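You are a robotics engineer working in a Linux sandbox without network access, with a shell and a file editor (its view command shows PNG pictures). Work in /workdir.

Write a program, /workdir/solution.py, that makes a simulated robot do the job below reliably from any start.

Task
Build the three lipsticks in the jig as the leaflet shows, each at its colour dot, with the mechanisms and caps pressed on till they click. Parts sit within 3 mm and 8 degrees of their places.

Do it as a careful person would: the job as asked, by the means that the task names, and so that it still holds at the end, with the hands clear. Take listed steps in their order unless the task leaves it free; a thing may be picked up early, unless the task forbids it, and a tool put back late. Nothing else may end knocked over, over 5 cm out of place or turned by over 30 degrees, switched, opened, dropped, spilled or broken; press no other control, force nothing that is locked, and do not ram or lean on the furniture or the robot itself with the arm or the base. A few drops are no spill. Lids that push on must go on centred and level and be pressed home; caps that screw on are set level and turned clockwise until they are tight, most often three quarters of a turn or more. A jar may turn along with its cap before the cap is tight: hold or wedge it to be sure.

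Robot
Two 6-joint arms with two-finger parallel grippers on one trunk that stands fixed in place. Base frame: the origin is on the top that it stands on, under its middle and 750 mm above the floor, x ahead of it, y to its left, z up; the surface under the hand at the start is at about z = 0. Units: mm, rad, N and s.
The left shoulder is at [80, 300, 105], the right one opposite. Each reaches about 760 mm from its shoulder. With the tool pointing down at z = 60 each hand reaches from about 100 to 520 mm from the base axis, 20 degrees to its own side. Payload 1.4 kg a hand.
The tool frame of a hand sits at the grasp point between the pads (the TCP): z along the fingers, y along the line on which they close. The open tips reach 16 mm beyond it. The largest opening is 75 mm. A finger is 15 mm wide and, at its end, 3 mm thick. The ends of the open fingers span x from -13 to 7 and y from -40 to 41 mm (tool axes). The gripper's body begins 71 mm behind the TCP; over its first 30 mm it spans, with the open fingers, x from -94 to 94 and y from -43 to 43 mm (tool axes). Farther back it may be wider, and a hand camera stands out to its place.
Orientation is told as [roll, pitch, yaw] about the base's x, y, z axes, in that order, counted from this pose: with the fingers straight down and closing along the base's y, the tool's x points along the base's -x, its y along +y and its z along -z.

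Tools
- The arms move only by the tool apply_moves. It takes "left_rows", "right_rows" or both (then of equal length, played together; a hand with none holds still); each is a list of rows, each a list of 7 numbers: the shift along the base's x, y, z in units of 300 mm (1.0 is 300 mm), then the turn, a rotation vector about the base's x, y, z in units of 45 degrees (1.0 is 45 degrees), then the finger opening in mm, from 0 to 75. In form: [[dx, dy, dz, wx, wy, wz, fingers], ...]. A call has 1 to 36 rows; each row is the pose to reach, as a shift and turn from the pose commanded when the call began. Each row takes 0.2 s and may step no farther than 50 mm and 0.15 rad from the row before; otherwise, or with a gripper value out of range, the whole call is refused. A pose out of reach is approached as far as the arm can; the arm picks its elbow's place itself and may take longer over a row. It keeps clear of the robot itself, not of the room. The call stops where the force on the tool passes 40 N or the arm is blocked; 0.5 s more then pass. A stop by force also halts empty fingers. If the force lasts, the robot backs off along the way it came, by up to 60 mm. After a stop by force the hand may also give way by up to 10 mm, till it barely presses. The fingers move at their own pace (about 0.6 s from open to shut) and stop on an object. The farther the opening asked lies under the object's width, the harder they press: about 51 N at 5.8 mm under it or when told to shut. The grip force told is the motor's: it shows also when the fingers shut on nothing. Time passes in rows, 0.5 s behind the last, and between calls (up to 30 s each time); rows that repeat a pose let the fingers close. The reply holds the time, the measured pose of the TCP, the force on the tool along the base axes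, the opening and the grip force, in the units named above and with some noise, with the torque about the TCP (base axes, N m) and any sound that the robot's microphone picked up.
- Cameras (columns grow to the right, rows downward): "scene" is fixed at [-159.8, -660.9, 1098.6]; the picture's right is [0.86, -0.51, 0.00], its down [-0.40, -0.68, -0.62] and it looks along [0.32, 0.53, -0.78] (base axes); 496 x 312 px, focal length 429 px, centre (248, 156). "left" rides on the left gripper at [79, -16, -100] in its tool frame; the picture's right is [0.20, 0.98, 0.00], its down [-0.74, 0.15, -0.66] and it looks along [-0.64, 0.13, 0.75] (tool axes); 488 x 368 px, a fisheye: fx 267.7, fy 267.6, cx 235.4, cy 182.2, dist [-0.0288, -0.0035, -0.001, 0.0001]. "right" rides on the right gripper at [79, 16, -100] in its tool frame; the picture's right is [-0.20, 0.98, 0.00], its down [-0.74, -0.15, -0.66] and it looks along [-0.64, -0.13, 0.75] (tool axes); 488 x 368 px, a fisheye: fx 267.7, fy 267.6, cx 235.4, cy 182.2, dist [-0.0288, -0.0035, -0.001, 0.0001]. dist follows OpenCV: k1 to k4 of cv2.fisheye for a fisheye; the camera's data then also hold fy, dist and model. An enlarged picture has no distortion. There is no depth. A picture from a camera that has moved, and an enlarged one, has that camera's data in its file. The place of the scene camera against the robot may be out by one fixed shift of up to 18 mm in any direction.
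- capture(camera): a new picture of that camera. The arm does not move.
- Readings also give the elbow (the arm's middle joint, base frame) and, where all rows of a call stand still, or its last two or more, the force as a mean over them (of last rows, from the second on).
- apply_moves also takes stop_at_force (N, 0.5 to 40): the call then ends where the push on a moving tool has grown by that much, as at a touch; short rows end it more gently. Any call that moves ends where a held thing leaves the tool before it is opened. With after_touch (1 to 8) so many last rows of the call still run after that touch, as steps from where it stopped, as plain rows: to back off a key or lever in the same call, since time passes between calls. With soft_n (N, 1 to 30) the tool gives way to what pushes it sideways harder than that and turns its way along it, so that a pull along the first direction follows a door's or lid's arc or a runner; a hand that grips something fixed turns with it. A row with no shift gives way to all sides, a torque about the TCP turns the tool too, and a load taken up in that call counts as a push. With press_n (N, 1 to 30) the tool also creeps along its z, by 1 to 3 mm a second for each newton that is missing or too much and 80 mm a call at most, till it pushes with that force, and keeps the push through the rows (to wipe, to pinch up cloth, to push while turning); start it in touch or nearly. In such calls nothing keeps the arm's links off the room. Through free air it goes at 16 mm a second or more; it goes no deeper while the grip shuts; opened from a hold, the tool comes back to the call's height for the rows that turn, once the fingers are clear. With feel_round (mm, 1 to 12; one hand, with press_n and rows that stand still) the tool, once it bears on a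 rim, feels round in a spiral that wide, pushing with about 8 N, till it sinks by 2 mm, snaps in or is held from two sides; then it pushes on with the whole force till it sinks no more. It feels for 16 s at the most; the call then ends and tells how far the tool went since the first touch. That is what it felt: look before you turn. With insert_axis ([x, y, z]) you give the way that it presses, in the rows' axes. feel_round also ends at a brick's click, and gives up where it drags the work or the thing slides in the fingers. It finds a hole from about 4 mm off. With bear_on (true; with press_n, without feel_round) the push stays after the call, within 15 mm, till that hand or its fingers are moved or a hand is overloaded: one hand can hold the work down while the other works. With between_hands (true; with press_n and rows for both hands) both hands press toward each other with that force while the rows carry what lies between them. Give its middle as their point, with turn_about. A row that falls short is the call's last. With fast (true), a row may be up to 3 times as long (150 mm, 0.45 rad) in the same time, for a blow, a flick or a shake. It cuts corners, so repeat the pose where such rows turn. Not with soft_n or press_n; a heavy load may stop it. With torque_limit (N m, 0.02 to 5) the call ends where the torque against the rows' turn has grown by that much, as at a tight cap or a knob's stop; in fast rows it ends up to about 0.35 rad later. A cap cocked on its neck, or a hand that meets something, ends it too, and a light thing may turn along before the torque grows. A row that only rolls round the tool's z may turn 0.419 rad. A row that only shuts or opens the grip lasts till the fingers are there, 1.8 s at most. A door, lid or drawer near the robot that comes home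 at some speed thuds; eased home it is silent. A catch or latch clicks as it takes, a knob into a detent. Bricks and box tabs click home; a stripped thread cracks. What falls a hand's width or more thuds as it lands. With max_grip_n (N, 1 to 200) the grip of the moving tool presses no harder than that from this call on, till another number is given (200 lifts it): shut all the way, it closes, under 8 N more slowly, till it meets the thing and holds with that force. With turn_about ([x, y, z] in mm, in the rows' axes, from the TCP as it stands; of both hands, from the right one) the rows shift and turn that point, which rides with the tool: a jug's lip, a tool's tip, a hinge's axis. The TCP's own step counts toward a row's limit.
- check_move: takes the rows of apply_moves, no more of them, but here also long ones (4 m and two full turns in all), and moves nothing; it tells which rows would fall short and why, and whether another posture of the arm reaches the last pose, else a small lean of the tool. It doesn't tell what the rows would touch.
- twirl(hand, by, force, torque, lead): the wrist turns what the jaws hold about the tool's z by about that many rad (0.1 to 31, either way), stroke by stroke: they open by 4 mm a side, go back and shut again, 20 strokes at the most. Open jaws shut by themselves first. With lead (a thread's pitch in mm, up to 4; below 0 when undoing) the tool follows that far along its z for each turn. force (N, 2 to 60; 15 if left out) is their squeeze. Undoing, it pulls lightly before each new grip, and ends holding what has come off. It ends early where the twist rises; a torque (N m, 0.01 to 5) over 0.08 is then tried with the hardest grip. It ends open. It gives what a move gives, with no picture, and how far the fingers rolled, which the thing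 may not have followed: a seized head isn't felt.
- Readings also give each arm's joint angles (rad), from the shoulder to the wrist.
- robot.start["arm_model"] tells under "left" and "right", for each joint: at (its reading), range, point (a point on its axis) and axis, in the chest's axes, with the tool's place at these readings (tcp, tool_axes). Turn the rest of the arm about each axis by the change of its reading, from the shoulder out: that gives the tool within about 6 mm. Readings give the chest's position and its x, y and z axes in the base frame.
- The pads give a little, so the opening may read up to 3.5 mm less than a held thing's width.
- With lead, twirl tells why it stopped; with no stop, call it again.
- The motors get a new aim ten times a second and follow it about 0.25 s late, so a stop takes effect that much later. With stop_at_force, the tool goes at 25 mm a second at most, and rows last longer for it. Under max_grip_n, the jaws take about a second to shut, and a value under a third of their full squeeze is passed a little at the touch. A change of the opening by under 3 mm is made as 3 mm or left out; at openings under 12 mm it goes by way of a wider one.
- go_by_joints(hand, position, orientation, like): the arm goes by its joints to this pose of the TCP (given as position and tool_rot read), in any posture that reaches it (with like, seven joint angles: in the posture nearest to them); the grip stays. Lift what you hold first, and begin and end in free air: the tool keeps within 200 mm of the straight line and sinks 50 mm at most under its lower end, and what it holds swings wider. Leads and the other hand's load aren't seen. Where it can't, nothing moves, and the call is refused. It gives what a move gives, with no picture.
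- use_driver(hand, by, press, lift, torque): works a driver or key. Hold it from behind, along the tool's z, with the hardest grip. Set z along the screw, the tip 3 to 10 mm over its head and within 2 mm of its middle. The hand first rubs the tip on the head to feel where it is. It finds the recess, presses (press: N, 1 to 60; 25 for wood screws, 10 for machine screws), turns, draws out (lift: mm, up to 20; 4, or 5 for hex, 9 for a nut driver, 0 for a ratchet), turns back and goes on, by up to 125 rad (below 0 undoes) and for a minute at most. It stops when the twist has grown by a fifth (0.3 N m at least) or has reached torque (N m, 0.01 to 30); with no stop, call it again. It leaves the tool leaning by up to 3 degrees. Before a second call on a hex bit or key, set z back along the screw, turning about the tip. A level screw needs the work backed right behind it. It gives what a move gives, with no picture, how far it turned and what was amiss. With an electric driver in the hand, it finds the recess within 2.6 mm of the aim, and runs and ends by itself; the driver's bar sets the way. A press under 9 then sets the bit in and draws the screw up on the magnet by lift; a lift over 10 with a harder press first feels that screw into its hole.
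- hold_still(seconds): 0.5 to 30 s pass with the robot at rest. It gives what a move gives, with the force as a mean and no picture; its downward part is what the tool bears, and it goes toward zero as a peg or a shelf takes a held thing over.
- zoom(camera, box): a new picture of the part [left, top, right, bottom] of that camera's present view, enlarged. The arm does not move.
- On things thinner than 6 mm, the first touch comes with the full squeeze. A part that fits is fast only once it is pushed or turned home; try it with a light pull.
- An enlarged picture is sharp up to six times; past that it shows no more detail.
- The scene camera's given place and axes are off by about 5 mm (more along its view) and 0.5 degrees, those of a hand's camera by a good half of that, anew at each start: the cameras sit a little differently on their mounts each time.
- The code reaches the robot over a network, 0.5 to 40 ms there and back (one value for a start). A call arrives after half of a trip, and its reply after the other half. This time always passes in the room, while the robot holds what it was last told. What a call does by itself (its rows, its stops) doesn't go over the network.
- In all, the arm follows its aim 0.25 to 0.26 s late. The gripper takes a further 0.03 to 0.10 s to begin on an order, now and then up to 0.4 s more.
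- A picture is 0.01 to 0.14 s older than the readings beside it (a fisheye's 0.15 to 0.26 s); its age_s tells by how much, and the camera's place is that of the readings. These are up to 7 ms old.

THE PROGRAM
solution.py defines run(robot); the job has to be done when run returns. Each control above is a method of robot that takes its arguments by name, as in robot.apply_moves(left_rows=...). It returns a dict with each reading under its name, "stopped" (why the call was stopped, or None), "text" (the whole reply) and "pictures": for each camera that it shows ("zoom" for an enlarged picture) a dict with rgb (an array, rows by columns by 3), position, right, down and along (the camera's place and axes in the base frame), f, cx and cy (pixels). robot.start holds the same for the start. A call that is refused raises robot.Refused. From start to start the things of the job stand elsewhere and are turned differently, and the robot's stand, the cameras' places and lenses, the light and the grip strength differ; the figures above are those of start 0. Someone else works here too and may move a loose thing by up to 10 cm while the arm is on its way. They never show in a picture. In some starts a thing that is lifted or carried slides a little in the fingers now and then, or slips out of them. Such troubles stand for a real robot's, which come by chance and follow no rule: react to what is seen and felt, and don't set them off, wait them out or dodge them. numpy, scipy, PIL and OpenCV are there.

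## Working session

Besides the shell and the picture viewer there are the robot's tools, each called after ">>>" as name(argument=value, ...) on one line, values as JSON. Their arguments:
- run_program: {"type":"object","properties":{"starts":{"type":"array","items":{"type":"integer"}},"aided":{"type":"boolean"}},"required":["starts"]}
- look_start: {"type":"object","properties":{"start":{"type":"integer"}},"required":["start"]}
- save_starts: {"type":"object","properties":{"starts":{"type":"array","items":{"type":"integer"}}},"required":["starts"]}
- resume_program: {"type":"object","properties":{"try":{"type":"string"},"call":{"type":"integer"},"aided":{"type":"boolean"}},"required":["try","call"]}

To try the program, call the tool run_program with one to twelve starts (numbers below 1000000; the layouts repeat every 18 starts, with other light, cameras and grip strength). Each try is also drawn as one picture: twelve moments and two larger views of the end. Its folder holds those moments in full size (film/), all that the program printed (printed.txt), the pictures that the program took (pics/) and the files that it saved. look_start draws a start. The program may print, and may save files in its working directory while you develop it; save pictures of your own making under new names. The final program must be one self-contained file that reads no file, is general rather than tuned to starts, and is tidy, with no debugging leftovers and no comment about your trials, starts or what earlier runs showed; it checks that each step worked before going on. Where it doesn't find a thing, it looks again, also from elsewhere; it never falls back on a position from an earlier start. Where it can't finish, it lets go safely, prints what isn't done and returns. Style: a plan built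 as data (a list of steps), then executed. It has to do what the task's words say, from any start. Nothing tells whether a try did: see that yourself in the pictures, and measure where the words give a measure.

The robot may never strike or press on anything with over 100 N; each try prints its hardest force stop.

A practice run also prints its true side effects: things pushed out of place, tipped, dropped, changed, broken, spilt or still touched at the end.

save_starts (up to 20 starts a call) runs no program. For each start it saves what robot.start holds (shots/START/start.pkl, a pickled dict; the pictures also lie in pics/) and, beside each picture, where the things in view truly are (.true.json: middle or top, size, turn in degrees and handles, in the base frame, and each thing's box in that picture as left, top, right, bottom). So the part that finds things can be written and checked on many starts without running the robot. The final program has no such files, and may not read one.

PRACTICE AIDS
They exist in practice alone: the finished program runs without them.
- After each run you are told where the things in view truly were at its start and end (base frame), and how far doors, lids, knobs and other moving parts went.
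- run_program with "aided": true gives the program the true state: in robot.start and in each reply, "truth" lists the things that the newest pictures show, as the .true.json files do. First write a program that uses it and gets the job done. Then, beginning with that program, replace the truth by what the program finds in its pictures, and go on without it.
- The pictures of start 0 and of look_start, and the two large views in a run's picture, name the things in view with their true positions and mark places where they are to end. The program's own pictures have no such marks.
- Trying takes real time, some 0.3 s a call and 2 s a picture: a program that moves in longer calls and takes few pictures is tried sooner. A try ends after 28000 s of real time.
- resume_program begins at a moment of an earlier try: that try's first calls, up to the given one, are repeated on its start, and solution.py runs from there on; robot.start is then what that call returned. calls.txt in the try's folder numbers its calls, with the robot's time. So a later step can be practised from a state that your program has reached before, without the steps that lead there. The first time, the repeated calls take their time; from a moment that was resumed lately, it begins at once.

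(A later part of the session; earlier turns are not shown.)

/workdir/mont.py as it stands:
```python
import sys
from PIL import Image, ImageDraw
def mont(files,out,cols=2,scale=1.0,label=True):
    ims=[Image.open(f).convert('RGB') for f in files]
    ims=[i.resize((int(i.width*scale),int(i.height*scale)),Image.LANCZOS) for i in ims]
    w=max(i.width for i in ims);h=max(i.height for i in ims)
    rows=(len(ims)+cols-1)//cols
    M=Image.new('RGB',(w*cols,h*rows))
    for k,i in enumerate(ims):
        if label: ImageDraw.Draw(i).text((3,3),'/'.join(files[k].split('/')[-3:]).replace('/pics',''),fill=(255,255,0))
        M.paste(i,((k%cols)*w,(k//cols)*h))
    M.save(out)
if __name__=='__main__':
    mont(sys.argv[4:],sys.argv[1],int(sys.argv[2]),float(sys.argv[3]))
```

View /tmp/m.png

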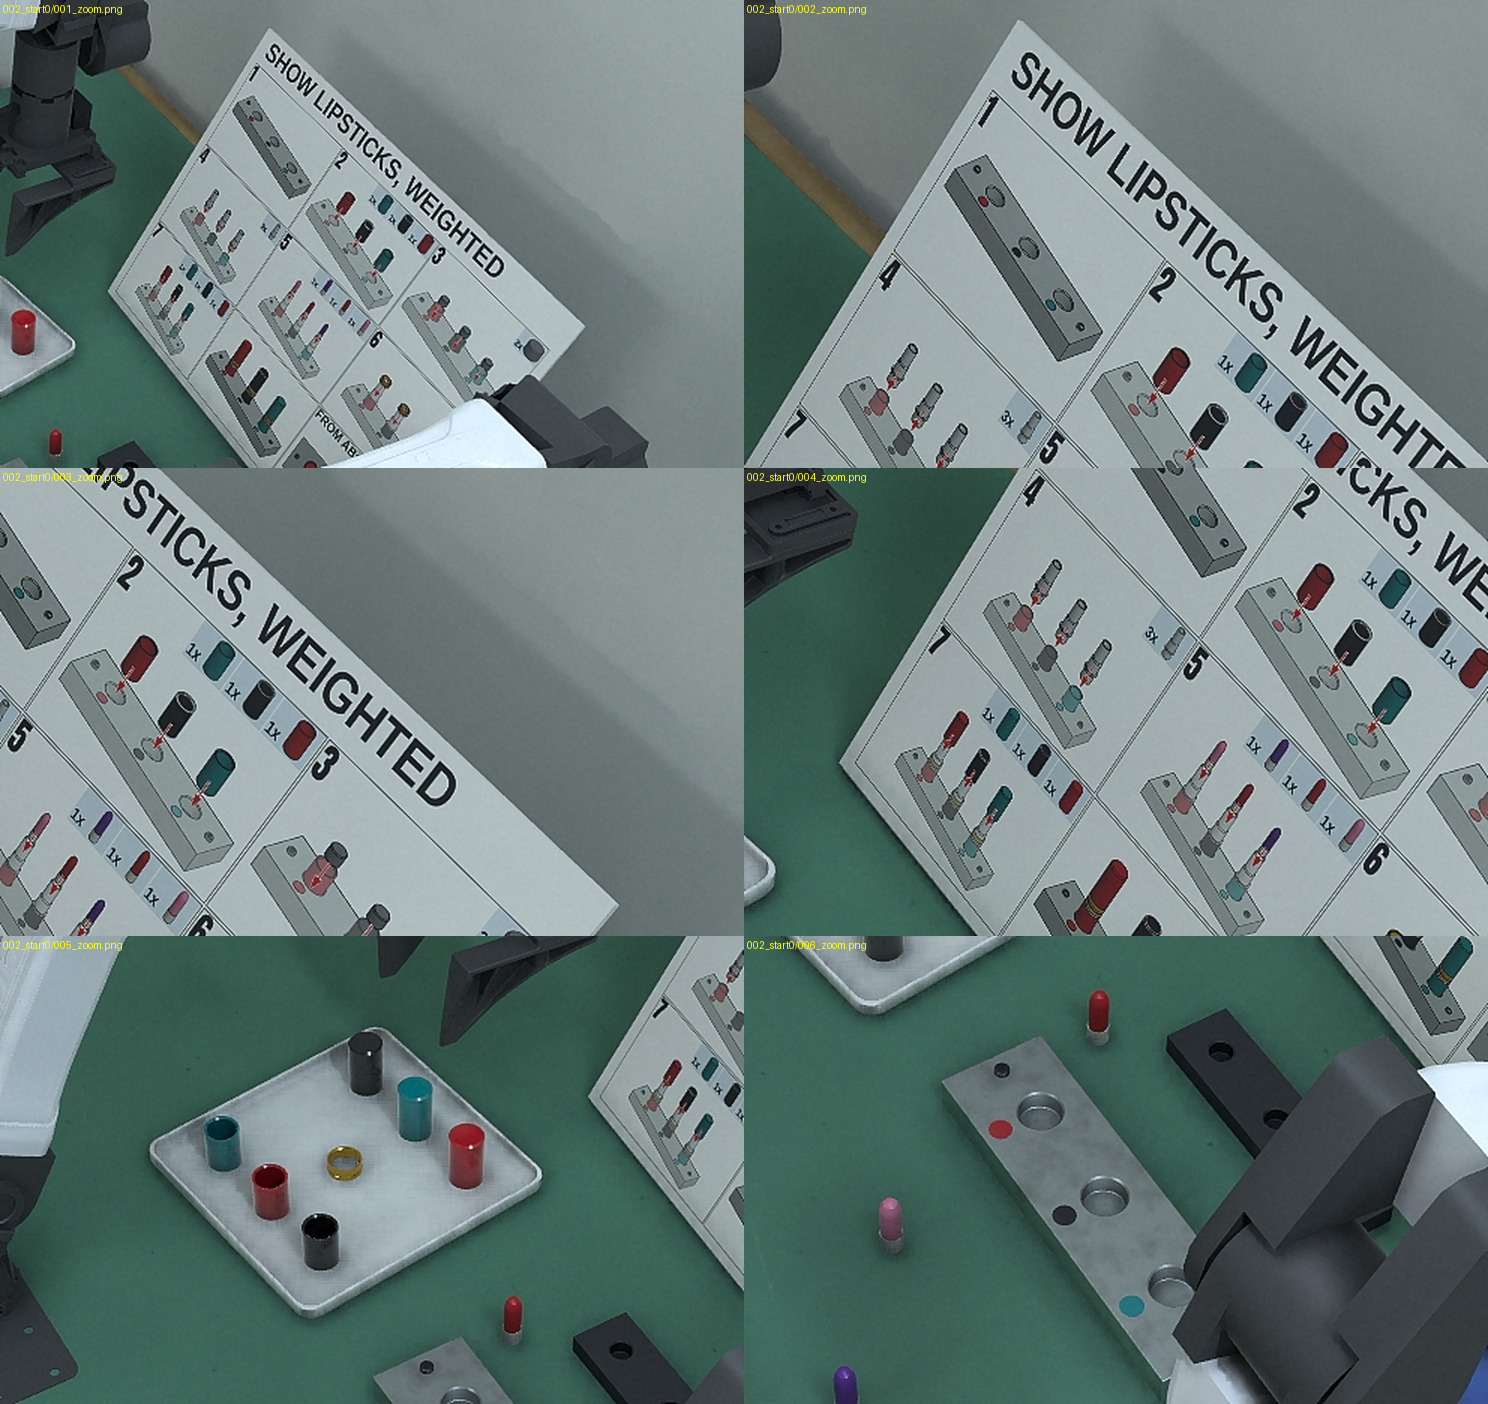

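View /tmp/m2.png

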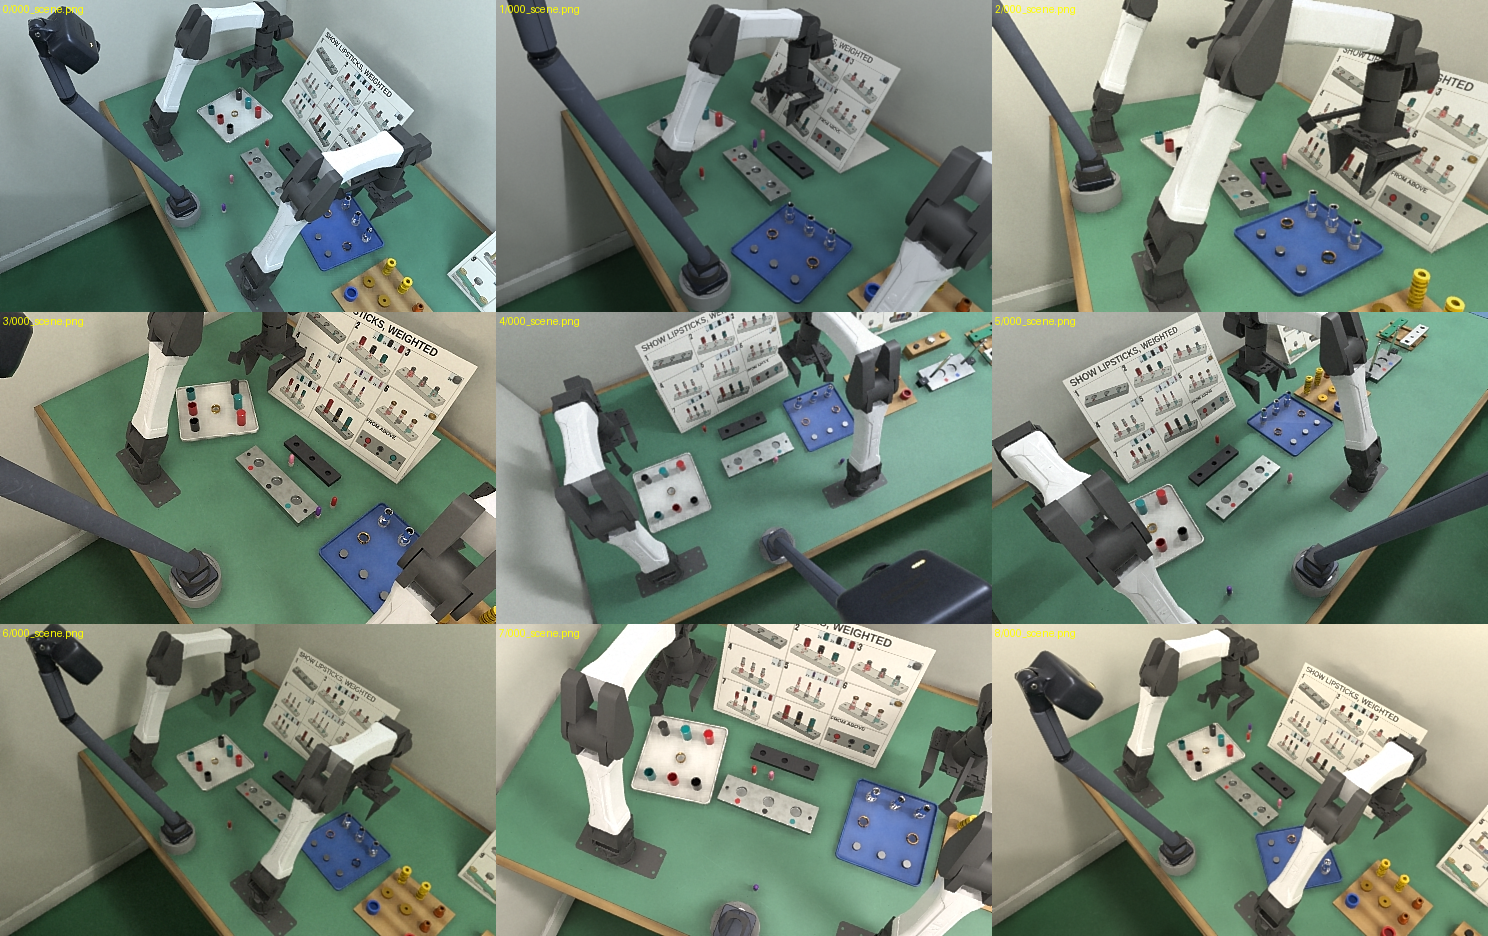

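View /tmp/m3.png

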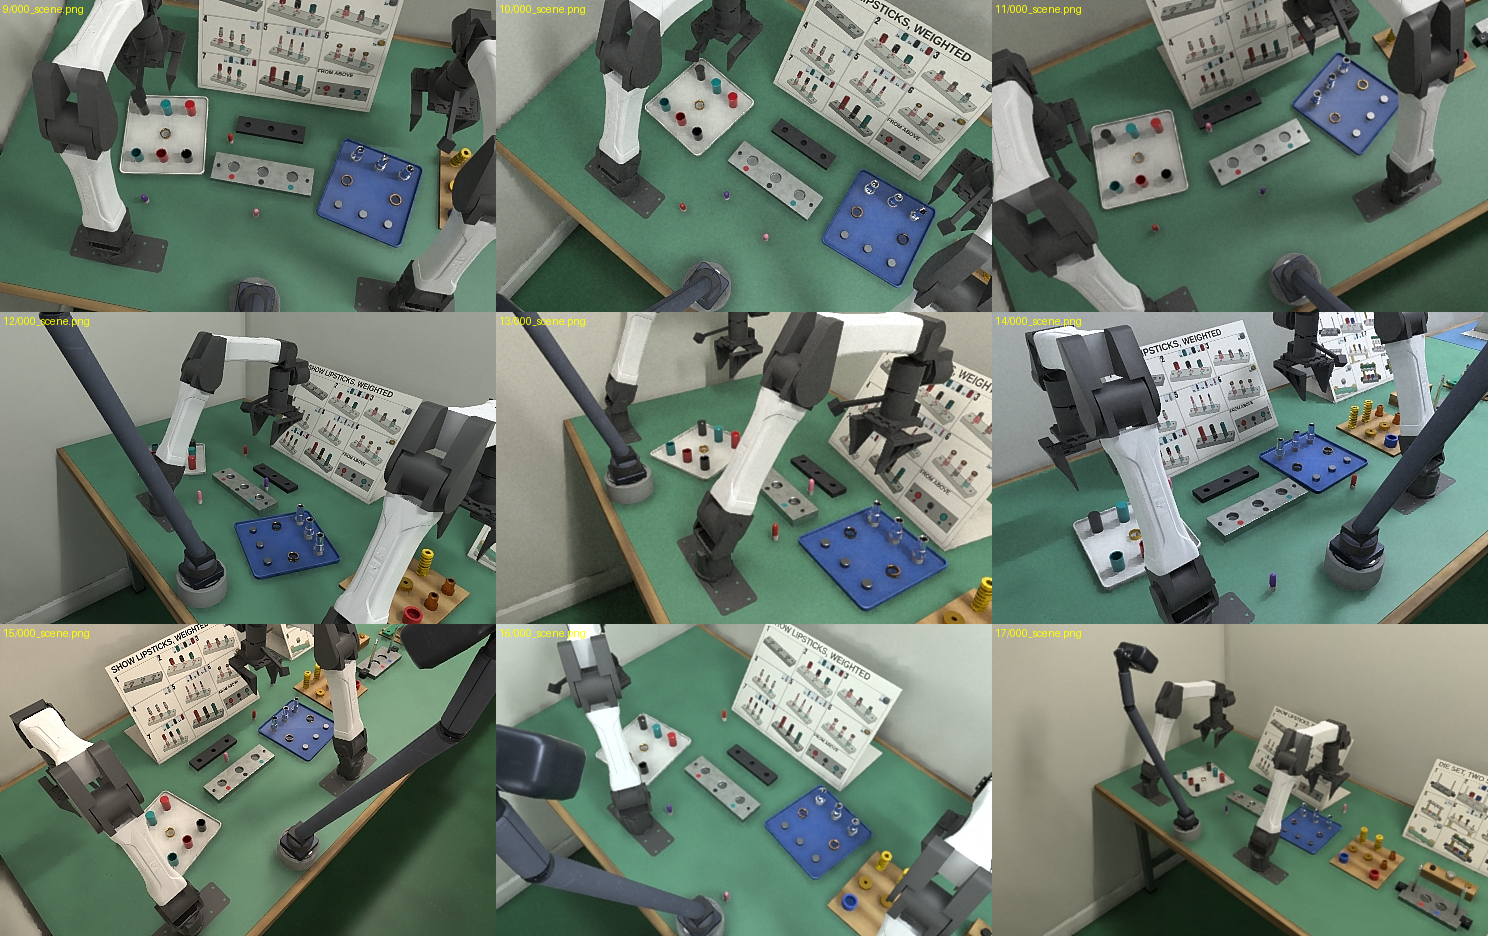

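```bash
cd /workdir; cat > tab.py <<'EOF'
import json,pickle,numpy as np
for s in range(18):
    st=pickle.load(open(f'shots/{s}/start.pkl','rb'))
    T={}
    for c in ['scene','left','right']:
        for t in json.load(open(f'shots/{s}/pics/000_{c}.true.json'))['things']:
            T[(t['name'],tuple(t['centre']))]=t
    p=st['pictures']['scene']
    print(s,'cam',p['position'],'f',p['f'],p['rgb'].shape,'L',st['left_position'],'R',st['right_position'], st['pictures']['left']['f'],st['pictures']['left']['rgb'].shape)
    print('   ','; '.join(f"{k[0].replace('lipstick ','').replace('dummy ','').replace('silver ','').replace('steel ','').replace('gold ','')} {int(k[1][0])},{int(k[1][1])}" for k in sorted(T)))
print(st.keys())
EOF
python3 tab.py
cat > solution.py <<'EOF'
def run(robot):
    for i,box in enumerate([[270,0,360,56],[330,0,420,56],[400,15,490,71],[265,30,355,86],[330,40,420,96],[390,40,480,100],[255,50,345,106],[300,75,390,131],[360,100,450,156]]):
        r=robot.zoom(camera='scene',box=box)
EOF
```

```text
0 cam [-159.8 -660.9 1098.6] f 428.6 (312, 496, 3) L [397.6, 297.0, 105.6] R [398.5, -297.5, 125.5] 267.7 (368, 488, 3)
    black base 270,206; black cap 375,332; collar 322,269; collar 342,-332; collar 357,-221; pink bullet 173,22; purple bullet 104,-56; red bullet 342,87; red base 263,261; red cap 389,220; mechanism 409,-285; mechanism 416,-229; weight 282,-324; weight 290,-269; weight 297,-213; teal base 256,317
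1 cam [-217.1 -461.2  749.6] f 428.6 (312, 496, 3) L [397.8, 297.1, 112.7] R [398.5, -297.0, 119.5] 267.7 (368, 488, 3)
    black base 199,446; black cap 282,588; collar 191,39; collar 217,-71; collar 240,517; pink bullet 380,346; purple bullet 336,321; red bullet 154,296; red base 183,500; red cap 314,481; mechanism 250,52; mechanism 263,-2; weight 133,25; weight 146,-30; weight 158,-84; teal base 167,554
2 cam [ -48.5 -798.5  517.3] f 428.6 (312, 496, 3) L [397.0, 297.1, 125.5] R [397.4, -297.2, 120.9] 267.7 (368, 488, 3)
    black base 209,90; black cap 303,224; collar 256,157; collar 312,-245; collar 329,-355; pink bullet 419,-45; purple bullet 334,-102; red base 197,145; red cap 326,115; mechanism 371,-236; mechanism 380,-291; mechanism 388,-346; weight 253,-254; weight 261,-309; weight 269,-364; teal base 186,200
3 cam [-104.7 -312.4  849.4] f 424.5 (312, 496, 3) L [397.5, 296.6, 114.4] R [397.3, -296.6, 121.1] 267.7 (368, 488, 3)
    black base 227,340; black cap 386,381; collar 307,361; collar 331,-253; collar 333,-141; pink bullet 344,104; purple bullet 296,-39; red bullet 340,-42; red base 254,389; red cap 332,283; mechanism 392,-198; mechanism 393,-142; weight 271,-252; weight 272,-196; weight 273,-141; teal base 281,439
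4 cam [-38.5 112.1 949.3] f 312.9 (312, 496, 3) L [398.6, 297.3, 118.4] R [398.2, -296.9, 120.9] 267.7 (368, 488, 3)
    black base 217,164; black cap 340,273; collar 279,219; collar 313,-375; collar 315,-263; pink bullet 234,-113; red bullet 423,49; red base 219,220; red cap 337,161; mechanism 373,-376; mechanism 374,-320; mechanism 375,-264; weight 253,-374; weight 254,-318; weight 255,-262; teal base 220,276
5 cam [-102.   345.9  808. ] f 359.3 (312, 496, 3) L [396.1, 296.8, 113.7] R [398.2, -296.8, 120.3] 267.7 (368, 488, 3)
    black base 286,136; black cap 431,212; collar 335,-401; collar 339,-289; collar 359,174; pink bullet 200,-169; purple bullet 110,159; red bullet 441,-134; red base 301,190; red cap 402,104; mechanism 397,-347; mechanism 399,-291; weight 275,-399; weight 277,-343; weight 279,-287; teal base 316,244
6 cam [-297.  -663.8 1055.6] f 428.6 (312, 496, 3) L [397.1, 296.9, 104.3] R [398.3, -297.3, 118.7] 267.7 (368, 488, 3)
    black base 203,134; black cap 333,235; collar 268,184; collar 334,-380; collar 349,-269; pink bullet 333,-190; purple bullet 410,86; red bullet 138,-63; red base 209,190; red cap 323,123; mechanism 401,-332; mechanism 408,-277; weight 275,-372; weight 282,-317; weight 289,-261; teal base 214,246
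7 cam [-18.5 -34.5 961.3] f 428.6 (312, 496, 3) L [396.4, 297.1, 114.1] R [397.9, -297.1, 121.2] 267.7 (368, 488, 3)
    black base 258,199; black cap 359,329; collar 309,264; collar 315,-186; collar 317,-298; pink bullet 340,46; purple bullet 90,-11; red bullet 339,88; red base 249,255; red cap 377,218; mechanism 375,-185; mechanism 376,-241; weight 255,-187; weight 256,-243; weight 257,-299; teal base 240,310
8 cam [-254.7 -533.  1078.9] f 428.6 (312, 496, 3) L [396.9, 296.9, 111.8] R [398.2, -297.4, 119.0] 267.7 (368, 488, 3)
    black base 240,221; black cap 374,314; collar 225,-261; collar 279,-163; collar 307,267; pink bullet 335,-56; purple bullet 483,244; red bullet 449,214; red base 248,276; red cap 359,204; mechanism 277,-290; mechanism 304,-241; mechanism 331,-192; weight 199,-183; weight 227,-134; teal base 256,331
9 cam [-53.4   5.1 928.2] f 428.6 (312, 496, 3) L [397.0, 296.6, 120.2] R [397.9, -297.1, 124.5] 267.7 (368, 488, 3)
    black base 284,204; black cap 384,334; collar 271,-267; collar 296,-158; collar 334,269; pink bullet 183,29; purple bullet 171,271; red bullet 346,117; red base 275,259; red cap 402,224; mechanism 342,-226; mechanism 355,-171; weight 213,-253; weight 225,-199; weight 238,-144; teal base 266,315
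10 cam [ -7.8 -97.4 958.4] f 428.6 (312, 496, 3) L [397.3, 297.0, 113.6] R [397.8, -297.5, 120.2] 267.7 (368, 488, 3)
    black base 252,239; black cap 382,339; collar 317,289; collar 328,-159; collar 339,-271; pink bullet 156,-33; purple bullet 177,92; red bullet 97,150; red base 257,295; red cap 371,228; mechanism 388,-153; mechanism 393,-209; weight 268,-165; weight 274,-221; weight 279,-277; teal base 262,351
11 cam [  4.5 113.4 946.1] f 428.6 (312, 496, 3) L [397.8, 297.5, 116.2] R [397.2, -297.0, 121.7] 267.7 (368, 488, 3)
    black base 319,137; black cap 462,217; collar 269,-264; collar 311,-368; collar 391,177; pink bullet 379,6; purple bullet 191,-32; red bullet 226,207; red base 332,192; red cap 436,109; mechanism 324,-241; mechanism 345,-293; weight 213,-287; weight 234,-339; weight 256,-391; teal base 346,246
12 cam [-269.7 -528.2  646. ] f 397.9 (312, 496, 3) L [398.3, 296.9, 116.2] R [397.6, -297.3, 120.9] 267.7 (368, 488, 3)
    black cap 286,526; collar 205,-50; collar 206,509; collar 246,54; pink bullet 153,263; purple bullet 337,204; red bullet 406,396; red cap 229,430; mechanism 260,-72; mechanism 281,-20; mechanism 302,32; weight 149,-28; weight 169,24; weight 190,76; teal base 183,588; teal cap 257,478
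13 cam [-160.5 -793.9  599.9] f 428.6 (312, 496, 3) L [396.5, 296.7, 105.0] R [398.2, -297.3, 123.3] 267.7 (368, 488, 3)
    black base 179,-11; black cap 243,140; collar 211,65; collar 324,-470; collar 325,-358; pink bullet 338,-213; red bullet 194,-293; red base 156,40; red cap 289,38; mechanism 384,-471; mechanism 384,-415; mechanism 385,-359; weight 264,-470; weight 264,-414; weight 265,-358; teal base 133,91
14 cam [-291.7  481.7  598.8] f 428.6 (312, 496, 3) L [397.4, 296.8, 114.2] R [397.2, -297.7, 121.6] 267.7 (368, 488, 3)
    black base 250,219; black cap 378,322; collar 286,-139; collar 291,-251; collar 314,271; pink bullet 398,145; purple bullet 53,144; red bullet 156,-186; red base 254,275; red cap 369,210; mechanism 346,-137; mechanism 349,-193; weight 226,-142; weight 229,-198; weight 231,-254; teal base 258,331
15 cam [-206.5  364.9  858.9] f 371.4 (312, 496, 3) L [396.5, 296.9, 117.8] R [398.0, -297.0, 125.1] 267.7 (368, 488, 3)
    black base 217,125; black cap 311,260; collar 264,-272; collar 264,192; collar 273,-383; pink bullet 340,-75; purple bullet 479,-425; red bullet 405,-259; red base 205,180; red cap 334,150; mechanism 324,-267; mechanism 328,-322; weight 204,-277; weight 209,-332; weight 213,-388; teal base 194,235
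16 cam [-146.5 -257.8  948.9] f 428.6 (312, 496, 3) L [187.4, 628.0, 112.9] R [397.8, -296.9, 121.4] 267.7 (368, 488, 3)
    black base 167,420; black cap 264,552; collar 215,486; collar 354,-83; collar 368,28; pink bullet 79,3; purple bullet 133,268; red bullet 457,411; red base 156,475; red cap 285,442; mechanism 421,-35; mechanism 428,21; weight 294,-75; weight 302,-19; weight 309,36; teal base 146,530
17 cam [-751.8 -971.6 1043.6] f 428.6 (312, 496, 3) L [396.5, 297.6, 114.3] R [397.7, -296.9, 120.9] 267.7 (368, 488, 3)
    black base 204,171; black cap 346,253; collar 275,212; collar 311,-252; collar 315,-364; pink bullet 501,-350; red base 217,225; red cap 321,144; mechanism 371,-250; mechanism 373,-306; mechanism 375,-362; weight 251,-254; weight 253,-310; weight 255,-366; teal base 229,280; teal cap 334,198
dict_keys(['stopped', 'text', 'clock', 'left_position', 'left_tool_rot', 'left_wrist_force', 'left_moment', 'left_width', 'left_grasp_force', 'left_joint angles', 'left_elbow', 'right_position', 'right_tool_rot', 'right_wrist_force', 'right_moment', 'right_width', 'right_grasp_force', 'right_joint angles', 'right_elbow', 'chest position', 'chest axes', 'pictures', 'arm_model'])
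```

>>> run_program(starts=[3], aided=true)

```text
start 3: the program ran to its end; ended at 0 s after 9 calls; force stops 0; side effects: none; picture: runs/003_start3/film.png
truly, at the start (base frame, mm): red lipstick base middle [254.0, 389.0, 19.0], turned -119.0 degrees; steel weight middle [273.0, -141.0, 10.0], turned -91.0 degrees; pink dummy bullet middle [344.0, 104.0, 20.0], turned -123.0 degrees; gold collar middle [307.0, 361.0, 9.0], turned -119.0 degrees; black lipstick base middle [227.0, 340.0, 19.0], turned -119.0 degrees; steel weight middle [272.0, -196.0, 10.0], turned -91.0 degrees; red dummy bullet middle [340.0, -42.0, 20.0], turned 135.0 degrees; gold collar middle [333.0, -141.0, 9.0], turned -91.0 degrees; teal lipstick base middle [281.0, 439.0, 19.0], turned -119.0 degrees; steel weight middle [271.0, -252.0, 10.0], turned -91.0 degrees; purple dummy bullet middle [296.0, -39.0, 20.0], turned 135.0 degrees; gold collar middle [331.0, -253.0, 9.0], turned -91.0 degrees; silver mechanism middle [393.0, -142.0, 31.0], turned -91.0 degrees; red lipstick cap middle [332.0, 283.0, 24.0], turned -119.0 degrees; silver mechanism middle [392.0, -198.0, 31.0], turned -91.0 degrees; black lipstick cap middle [386.0, 381.0, 24.0], turned -119.0 degrees
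truly, at the end (base frame, mm): red lipstick base middle [254.0, 389.0, 19.0], turned -119.0 degrees; steel weight middle [273.0, -141.0, 10.0], turned -91.0 degrees; pink dummy bullet middle [344.0, 104.0, 20.0], turned -123.0 degrees; gold collar middle [307.0, 361.0, 9.0], turned -119.0 degrees; black lipstick base middle [227.0, 340.0, 19.0], turned -119.0 degrees; steel weight middle [272.0, -196.0, 10.0], turned -91.0 degrees; red dummy bullet middle [340.0, -42.0, 20.0], turned 135.0 degrees; gold collar middle [333.0, -141.0, 9.0], turned -91.0 degrees; teal lipstick base middle [281.0, 439.0, 19.0], turned -119.0 degrees; steel weight middle [271.0, -252.0, 10.0], turned -91.0 degrees; purple dummy bullet middle [296.0, -39.0, 20.0], turned 135.0 degrees; gold collar middle [331.0, -253.0, 9.0], turned -91.0 degrees; silver mechanism middle [393.0, -142.0, 31.0], turned -91.0 degrees; red lipstick cap middle [332.0, 283.0, 24.0], turned -119.0 degrees; silver mechanism middle [392.0, -198.0, 31.0], turned -91.0 degrees; black lipstick cap middle [386.0, 381.0, 24.0], turned -119.0 degrees
```

```bash
cd /workdir; python3 mont.py /tmp/m.png 3 1.0 runs/003_start3/pics/00[1-9]_zoom.png
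```

```text
(no output)
```

View /tmp/m.png

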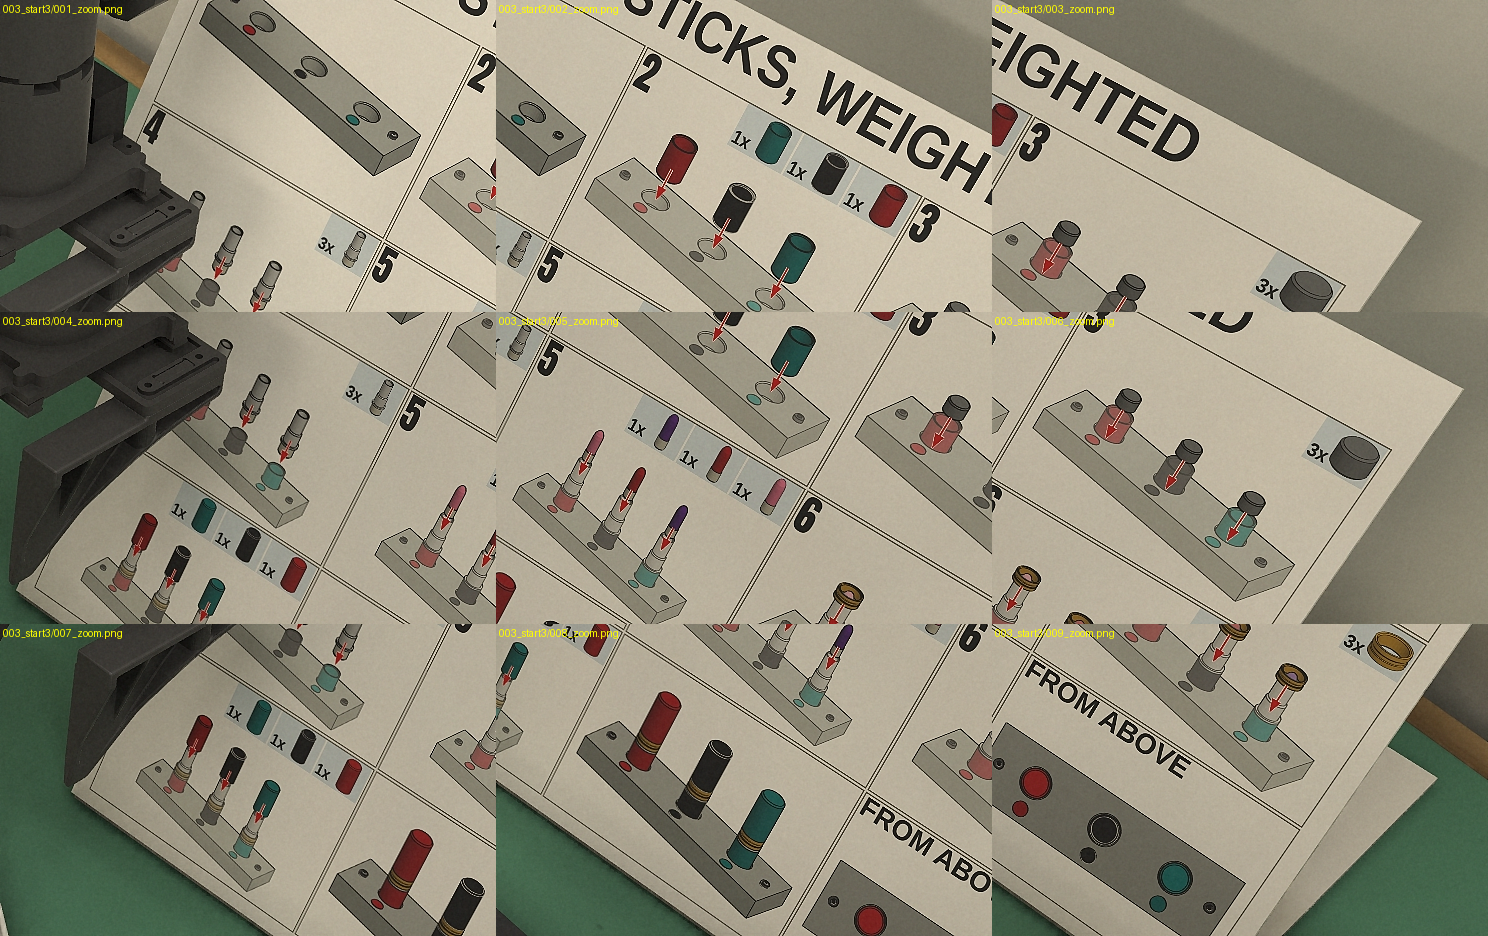

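>>> look_start(start=1)

```text
clock: 0.0
left_position: [397.8, 297.1, 112.7]
left_tool_rot: [-0.002, 0.02, 0.0]
left_wrist_force: [0.7, 0.9, -0.9]
left_moment: [0.04, 0.01, 0.01]
left_width: 74.9
left_grasp_force: 0.2
left_joint angles: [0.007, 0.447, 0.0, 1.328, 1.384, 1.569, 0.005]
left_elbow: [194.0, 298.8, 343.0]
right_position: [398.5, -297.0, 119.5]
right_tool_rot: [0.004, 0.026, 0.0]
right_wrist_force: [-0.5, 0.2, -0.2]
right_moment: [0.0, -0.02, -0.01]
right_width: 74.9
right_grasp_force: 0.0
right_joint angles: [0.007, 0.459, 0.0, 1.285, 1.422, 1.567, 0.007]
right_elbow: [197.0, -298.9, 341.9]
chest position: [0.1, -0.1, 105.0]
chest axes: [[1.0, 0.0, 0.0], [0.0, 1.0, 0.0], [0.0, 0.0, 1.0]]
pictures: runs/004_start1/pics/000_scene.png, runs/004_start1/pics/000_right.png, runs/004_start1/pics/000_left.png
```

```bash
mkdir -p /workdir/dev; cd /workdir; cat > solution.py <<'EOF'
import pickle, time, os, sys
import numpy as np
from scipy.spatial.transform import Rotation as Rot
LOG=[]
def run(robot):
    print(os.getcwd(), os.path.exists('/workdir/dev'))
    def mv(hand,d,w=(0,0,0),g=75,hold=0,tag='',**kw):
        d=np.array(d,float);w=np.array(w,float)
        n=int(max(1,np.ceil(np.linalg.norm(d)/25),np.ceil(np.linalg.norm(w)/0.1)))
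        rows=[list(d*k/n/300)+list(w*k/n/(np.pi/4))+[g] for k in range(1,n+1)]
        rows+= [rows[-1]]*hold
        t=time.time()
        r=robot.apply_moves(**{hand+'_rows':rows},**kw)
        LOG.append((tag,hand,d,w,{k:v for k,v in r.items() if k!='pictures'}))
        print(tag,d,w,'->',r[hand+'_position'],r[hand+'_tool_rot'],r[hand+'_joint angles'],r[hand+'_wrist_force'],r['clock'],list(r.get('pictures',{})),round(time.time()-t,2))
        return r
    r=mv('left',[0,0,0]); print(r['text'])
    print(robot.check_move(left_rows=[[2,0,0,0,0,0,75]])['text'])
    mv('left',[0,0,50])
    mv('left',[-100,-150,0])
    mv('left',[0,0,0],hold=5)
    for ax in range(3):
        for s in (1,-1):
            for k in range(10):
                d=np.zeros(3);d[ax]=s
                mv('left',d,tag='step')
    r=robot.go_by_joints(hand='left',position=[300,100,150],orientation=[0,0,-0.6]); print(r['text'])
    mv('left',[0,0,0])
    t=time.time();robot.capture(camera='left');print(time.time()-t)
    t=time.time();r=robot.zoom(camera='left',box=[150,20,350,170]);print(time.time()-t,r['text'],{k:v for k,v in r['pictures']['zoom'].items() if k!='rgb'},r.keys())
    pickle.dump(LOG,open('log.pkl','wb'))
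EOF
```

```text
(no output)
```

>>> run_program(starts=[0])

```text
start 0: the program ran to its end; ended at 50 s after 69 calls; force stops 0; side effects: none; picture: runs/005_start0/film.png
truly, at the start (base frame, mm): red lipstick base middle [263.0, 261.0, 19.0], turned -83.0 degrees; steel weight middle [297.0, -213.0, 10.0], turned -98.0 degrees; pink dummy bullet middle [173.0, 22.0, 20.0], turned 167.0 degrees; gold collar middle [322.0, 269.0, 9.0], turned -83.0 degrees; black lipstick base middle [270.0, 206.0, 19.0], turned -83.0 degrees; steel weight middle [290.0, -269.0, 10.0], turned -98.0 degrees; red dummy bullet middle [342.0, 87.0, 20.0], turned -16.0 degrees; gold collar middle [357.0, -221.0, 9.0], turned -98.0 degrees; teal lipstick base middle [256.0, 317.0, 19.0], turned -83.0 degrees; steel weight middle [282.0, -324.0, 10.0], turned -98.0 degrees; purple dummy bullet middle [104.0, -56.0, 20.0], turned 85.0 degrees; gold collar middle [342.0, -332.0, 9.0], turned -98.0 degrees; silver mechanism middle [416.0, -229.0, 31.0], turned -98.0 degrees; red lipstick cap middle [389.0, 220.0, 24.0], turned -83.0 degrees; silver mechanism middle [409.0, -285.0, 31.0], turned -98.0 degrees; black lipstick cap middle [375.0, 332.0, 24.0], turned -83.0 degrees
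truly, at the end (base frame, mm): red lipstick base middle [263.0, 261.0, 19.0], turned -83.0 degrees; steel weight middle [297.0, -213.0, 10.0], turned -98.0 degrees; pink dummy bullet middle [173.0, 22.0, 20.0], turned 167.0 degrees; gold collar middle [322.0, 269.0, 9.0], turned -83.0 degrees; black lipstick base middle [270.0, 206.0, 19.0], turned -83.0 degrees; steel weight middle [290.0, -269.0, 10.0], turned -98.0 degrees; red dummy bullet middle [342.0, 87.0, 20.0], turned -16.0 degrees; gold collar middle [357.0, -221.0, 9.0], turned -98.0 degrees; teal lipstick base middle [256.0, 317.0, 19.0], turned -83.0 degrees; steel weight middle [282.0, -324.0, 10.0], turned -98.0 degrees; purple dummy bullet middle [104.0, -56.0, 20.0], turned 85.0 degrees; gold collar middle [342.0, -332.0, 9.0], turned -98.0 degrees; silver mechanism middle [416.0, -229.0, 31.0], turned -98.0 degrees; red lipstick cap middle [389.0, 220.0, 24.0], turned -83.0 degrees; silver mechanism middle [409.0, -285.0, 31.0], turned -98.0 degrees; black lipstick cap middle [375.0, 332.0, 24.0], turned -83.0 degrees
0.1] 42.4 [] 0.27
step [ 0.  0. -1.] [0. 0. 0.] -> [297.6, 146.4, 157.5] [-0.009, 0.016, 0.0] [0.49, 0.204, 0.0, 1.475, 1.475, 1.557, 0.492] [2.1, -0.3, 1.4] 43.2 [] 0.31
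step [ 0.  0. -1.] [0. 0. 0.] -> [297.1, 146.9, 155.3] [-0.005, 0.021, 0.0] [0.49, 0.204, 0.0, 1.484, 1.47, 1.557, 0.492] [0.4, -0.6, -0.2] 43.9 [] 0.27
step [ 0.  0. -1.] [0. 0. 0.] -> [297.1, 147.2, 153.9] [-0.005, 0.021, 0.0] [0.49, 0.204, 0.0, 1.491, 1.464, 1.557, 0.492] [0.5, 0.1, 0.7] 44.6 [] 0.28
step [ 0.  0. -1.] [0. 0. 0.] -> [297.2, 147.0, 152.7] [-0.005, 0.021, 0.001] [0.49, 0.204, 0.0, 1.494, 1.461, 1.557, 0.492] [-0.4, 0.3, 1.1] 45.3 [] 0.35
step [ 0.  0. -1.] [0. 0. 0.] -> [296.8, 146.6, 152.1] [-0.005, 0.023, 0.0] [0.492, 0.204, 0.0, 1.497, 1.457, 1.557, 0.492] [1.3, 0.0, -0.1] 46.0 [] 0.27
step [ 0.  0. -1.] [0. 0. 0.] -> [297.2, 147.3, 150.9] [-0.005, 0.023, 0.002] [0.49, 0.204, 0.0, 1.501, 1.454, 1.557, 0.492] [0.5, -0.4, 1.3] 46.7 [] 0.28
step [ 0.  0. -1.] [0. 0. 0.] -> [297.4, 146.5, 150.1] [-0.005, 0.021, 0.0] [0.492, 0.204, 0.0, 1.504, 1.45, 1.557, 0.492] [0.0, -1.0, 0.2] 47.4 [] 0.28
step [ 0.  0. -1.] [0. 0. 0.] -> [297.3, 146.8, 148.6] [-0.005, 0.021, 0.0] [0.492, 0.204, 0.0, 1.511, 1.443, 1.557, 0.492] [0.6, -0.2, -0.1] 48.1 [] 0.28
clock: 49.0
left_position: [300.3, 99.6, 150.1]
left_tool_rot: [0.0, -0.007, -0.593]
left_wrist_force: [-0.7, 1.4, -0.1]
left_moment: [-0.04, 0.01, 0.05]
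left_width: 75.0
left_grasp_force: 0.1
left_joint angles: [0.682, 0.328, 0.0, 1.339, 1.466, 1.571, 0.089]
left_elbow: [141.9, 233.9, 355.0]
right_position: [398.4, -297.5, 125.4]
right_tool_rot: [0.0, 0.025, 0.002]
right_wrist_force: [-0.4, -0.1, -0.4]
right_moment: [0.0, -0.02, -0.01]
right_width: 75.0
right_grasp_force: 0.1
right_joint angles: [0.007, 0.459, 0.0, 1.262, 1.445, 1.571, 0.005]
right_elbow: [197.3, -298.9, 342.0]
chest position: [0.1, -0.1, 105.0]
chest axes: [[1.0, 0.0, 0.0], [0.0, 1.0, 0.0], [0.0, 0.0, 1.0]]
 [0. 0. 0.] [0. 0. 0.] -> [299.9, 99.7, 150.4] [-0.002, -0.004, -0.597] [0.684, 0.332, 0.0, 1.337, 1.471, 1.571, 0.087] [-1.0, 0.5, -0.1] 49.7 [] 0.28
0.5903863906860352
0.4287128448486328 1.95 times; it has an f, cx and cy of its own {'position': array([225. , 131.1, 249.6]), 'right': array([ 3.824e-01,  9.240e-01, -4.000e-04]), 'down': array([ 0.6953, -0.2874,  0.6587]), 'along': array([ 0.6086, -0.2522, -0.7523]), 'f': 523.3, 'cx': 203.3, 'cy': 457.1, 'age_s': 0.181} dict_keys(['stopped', 'text', '1.95 times; it has an f, cx and cy of its own', 'pictures'])
```

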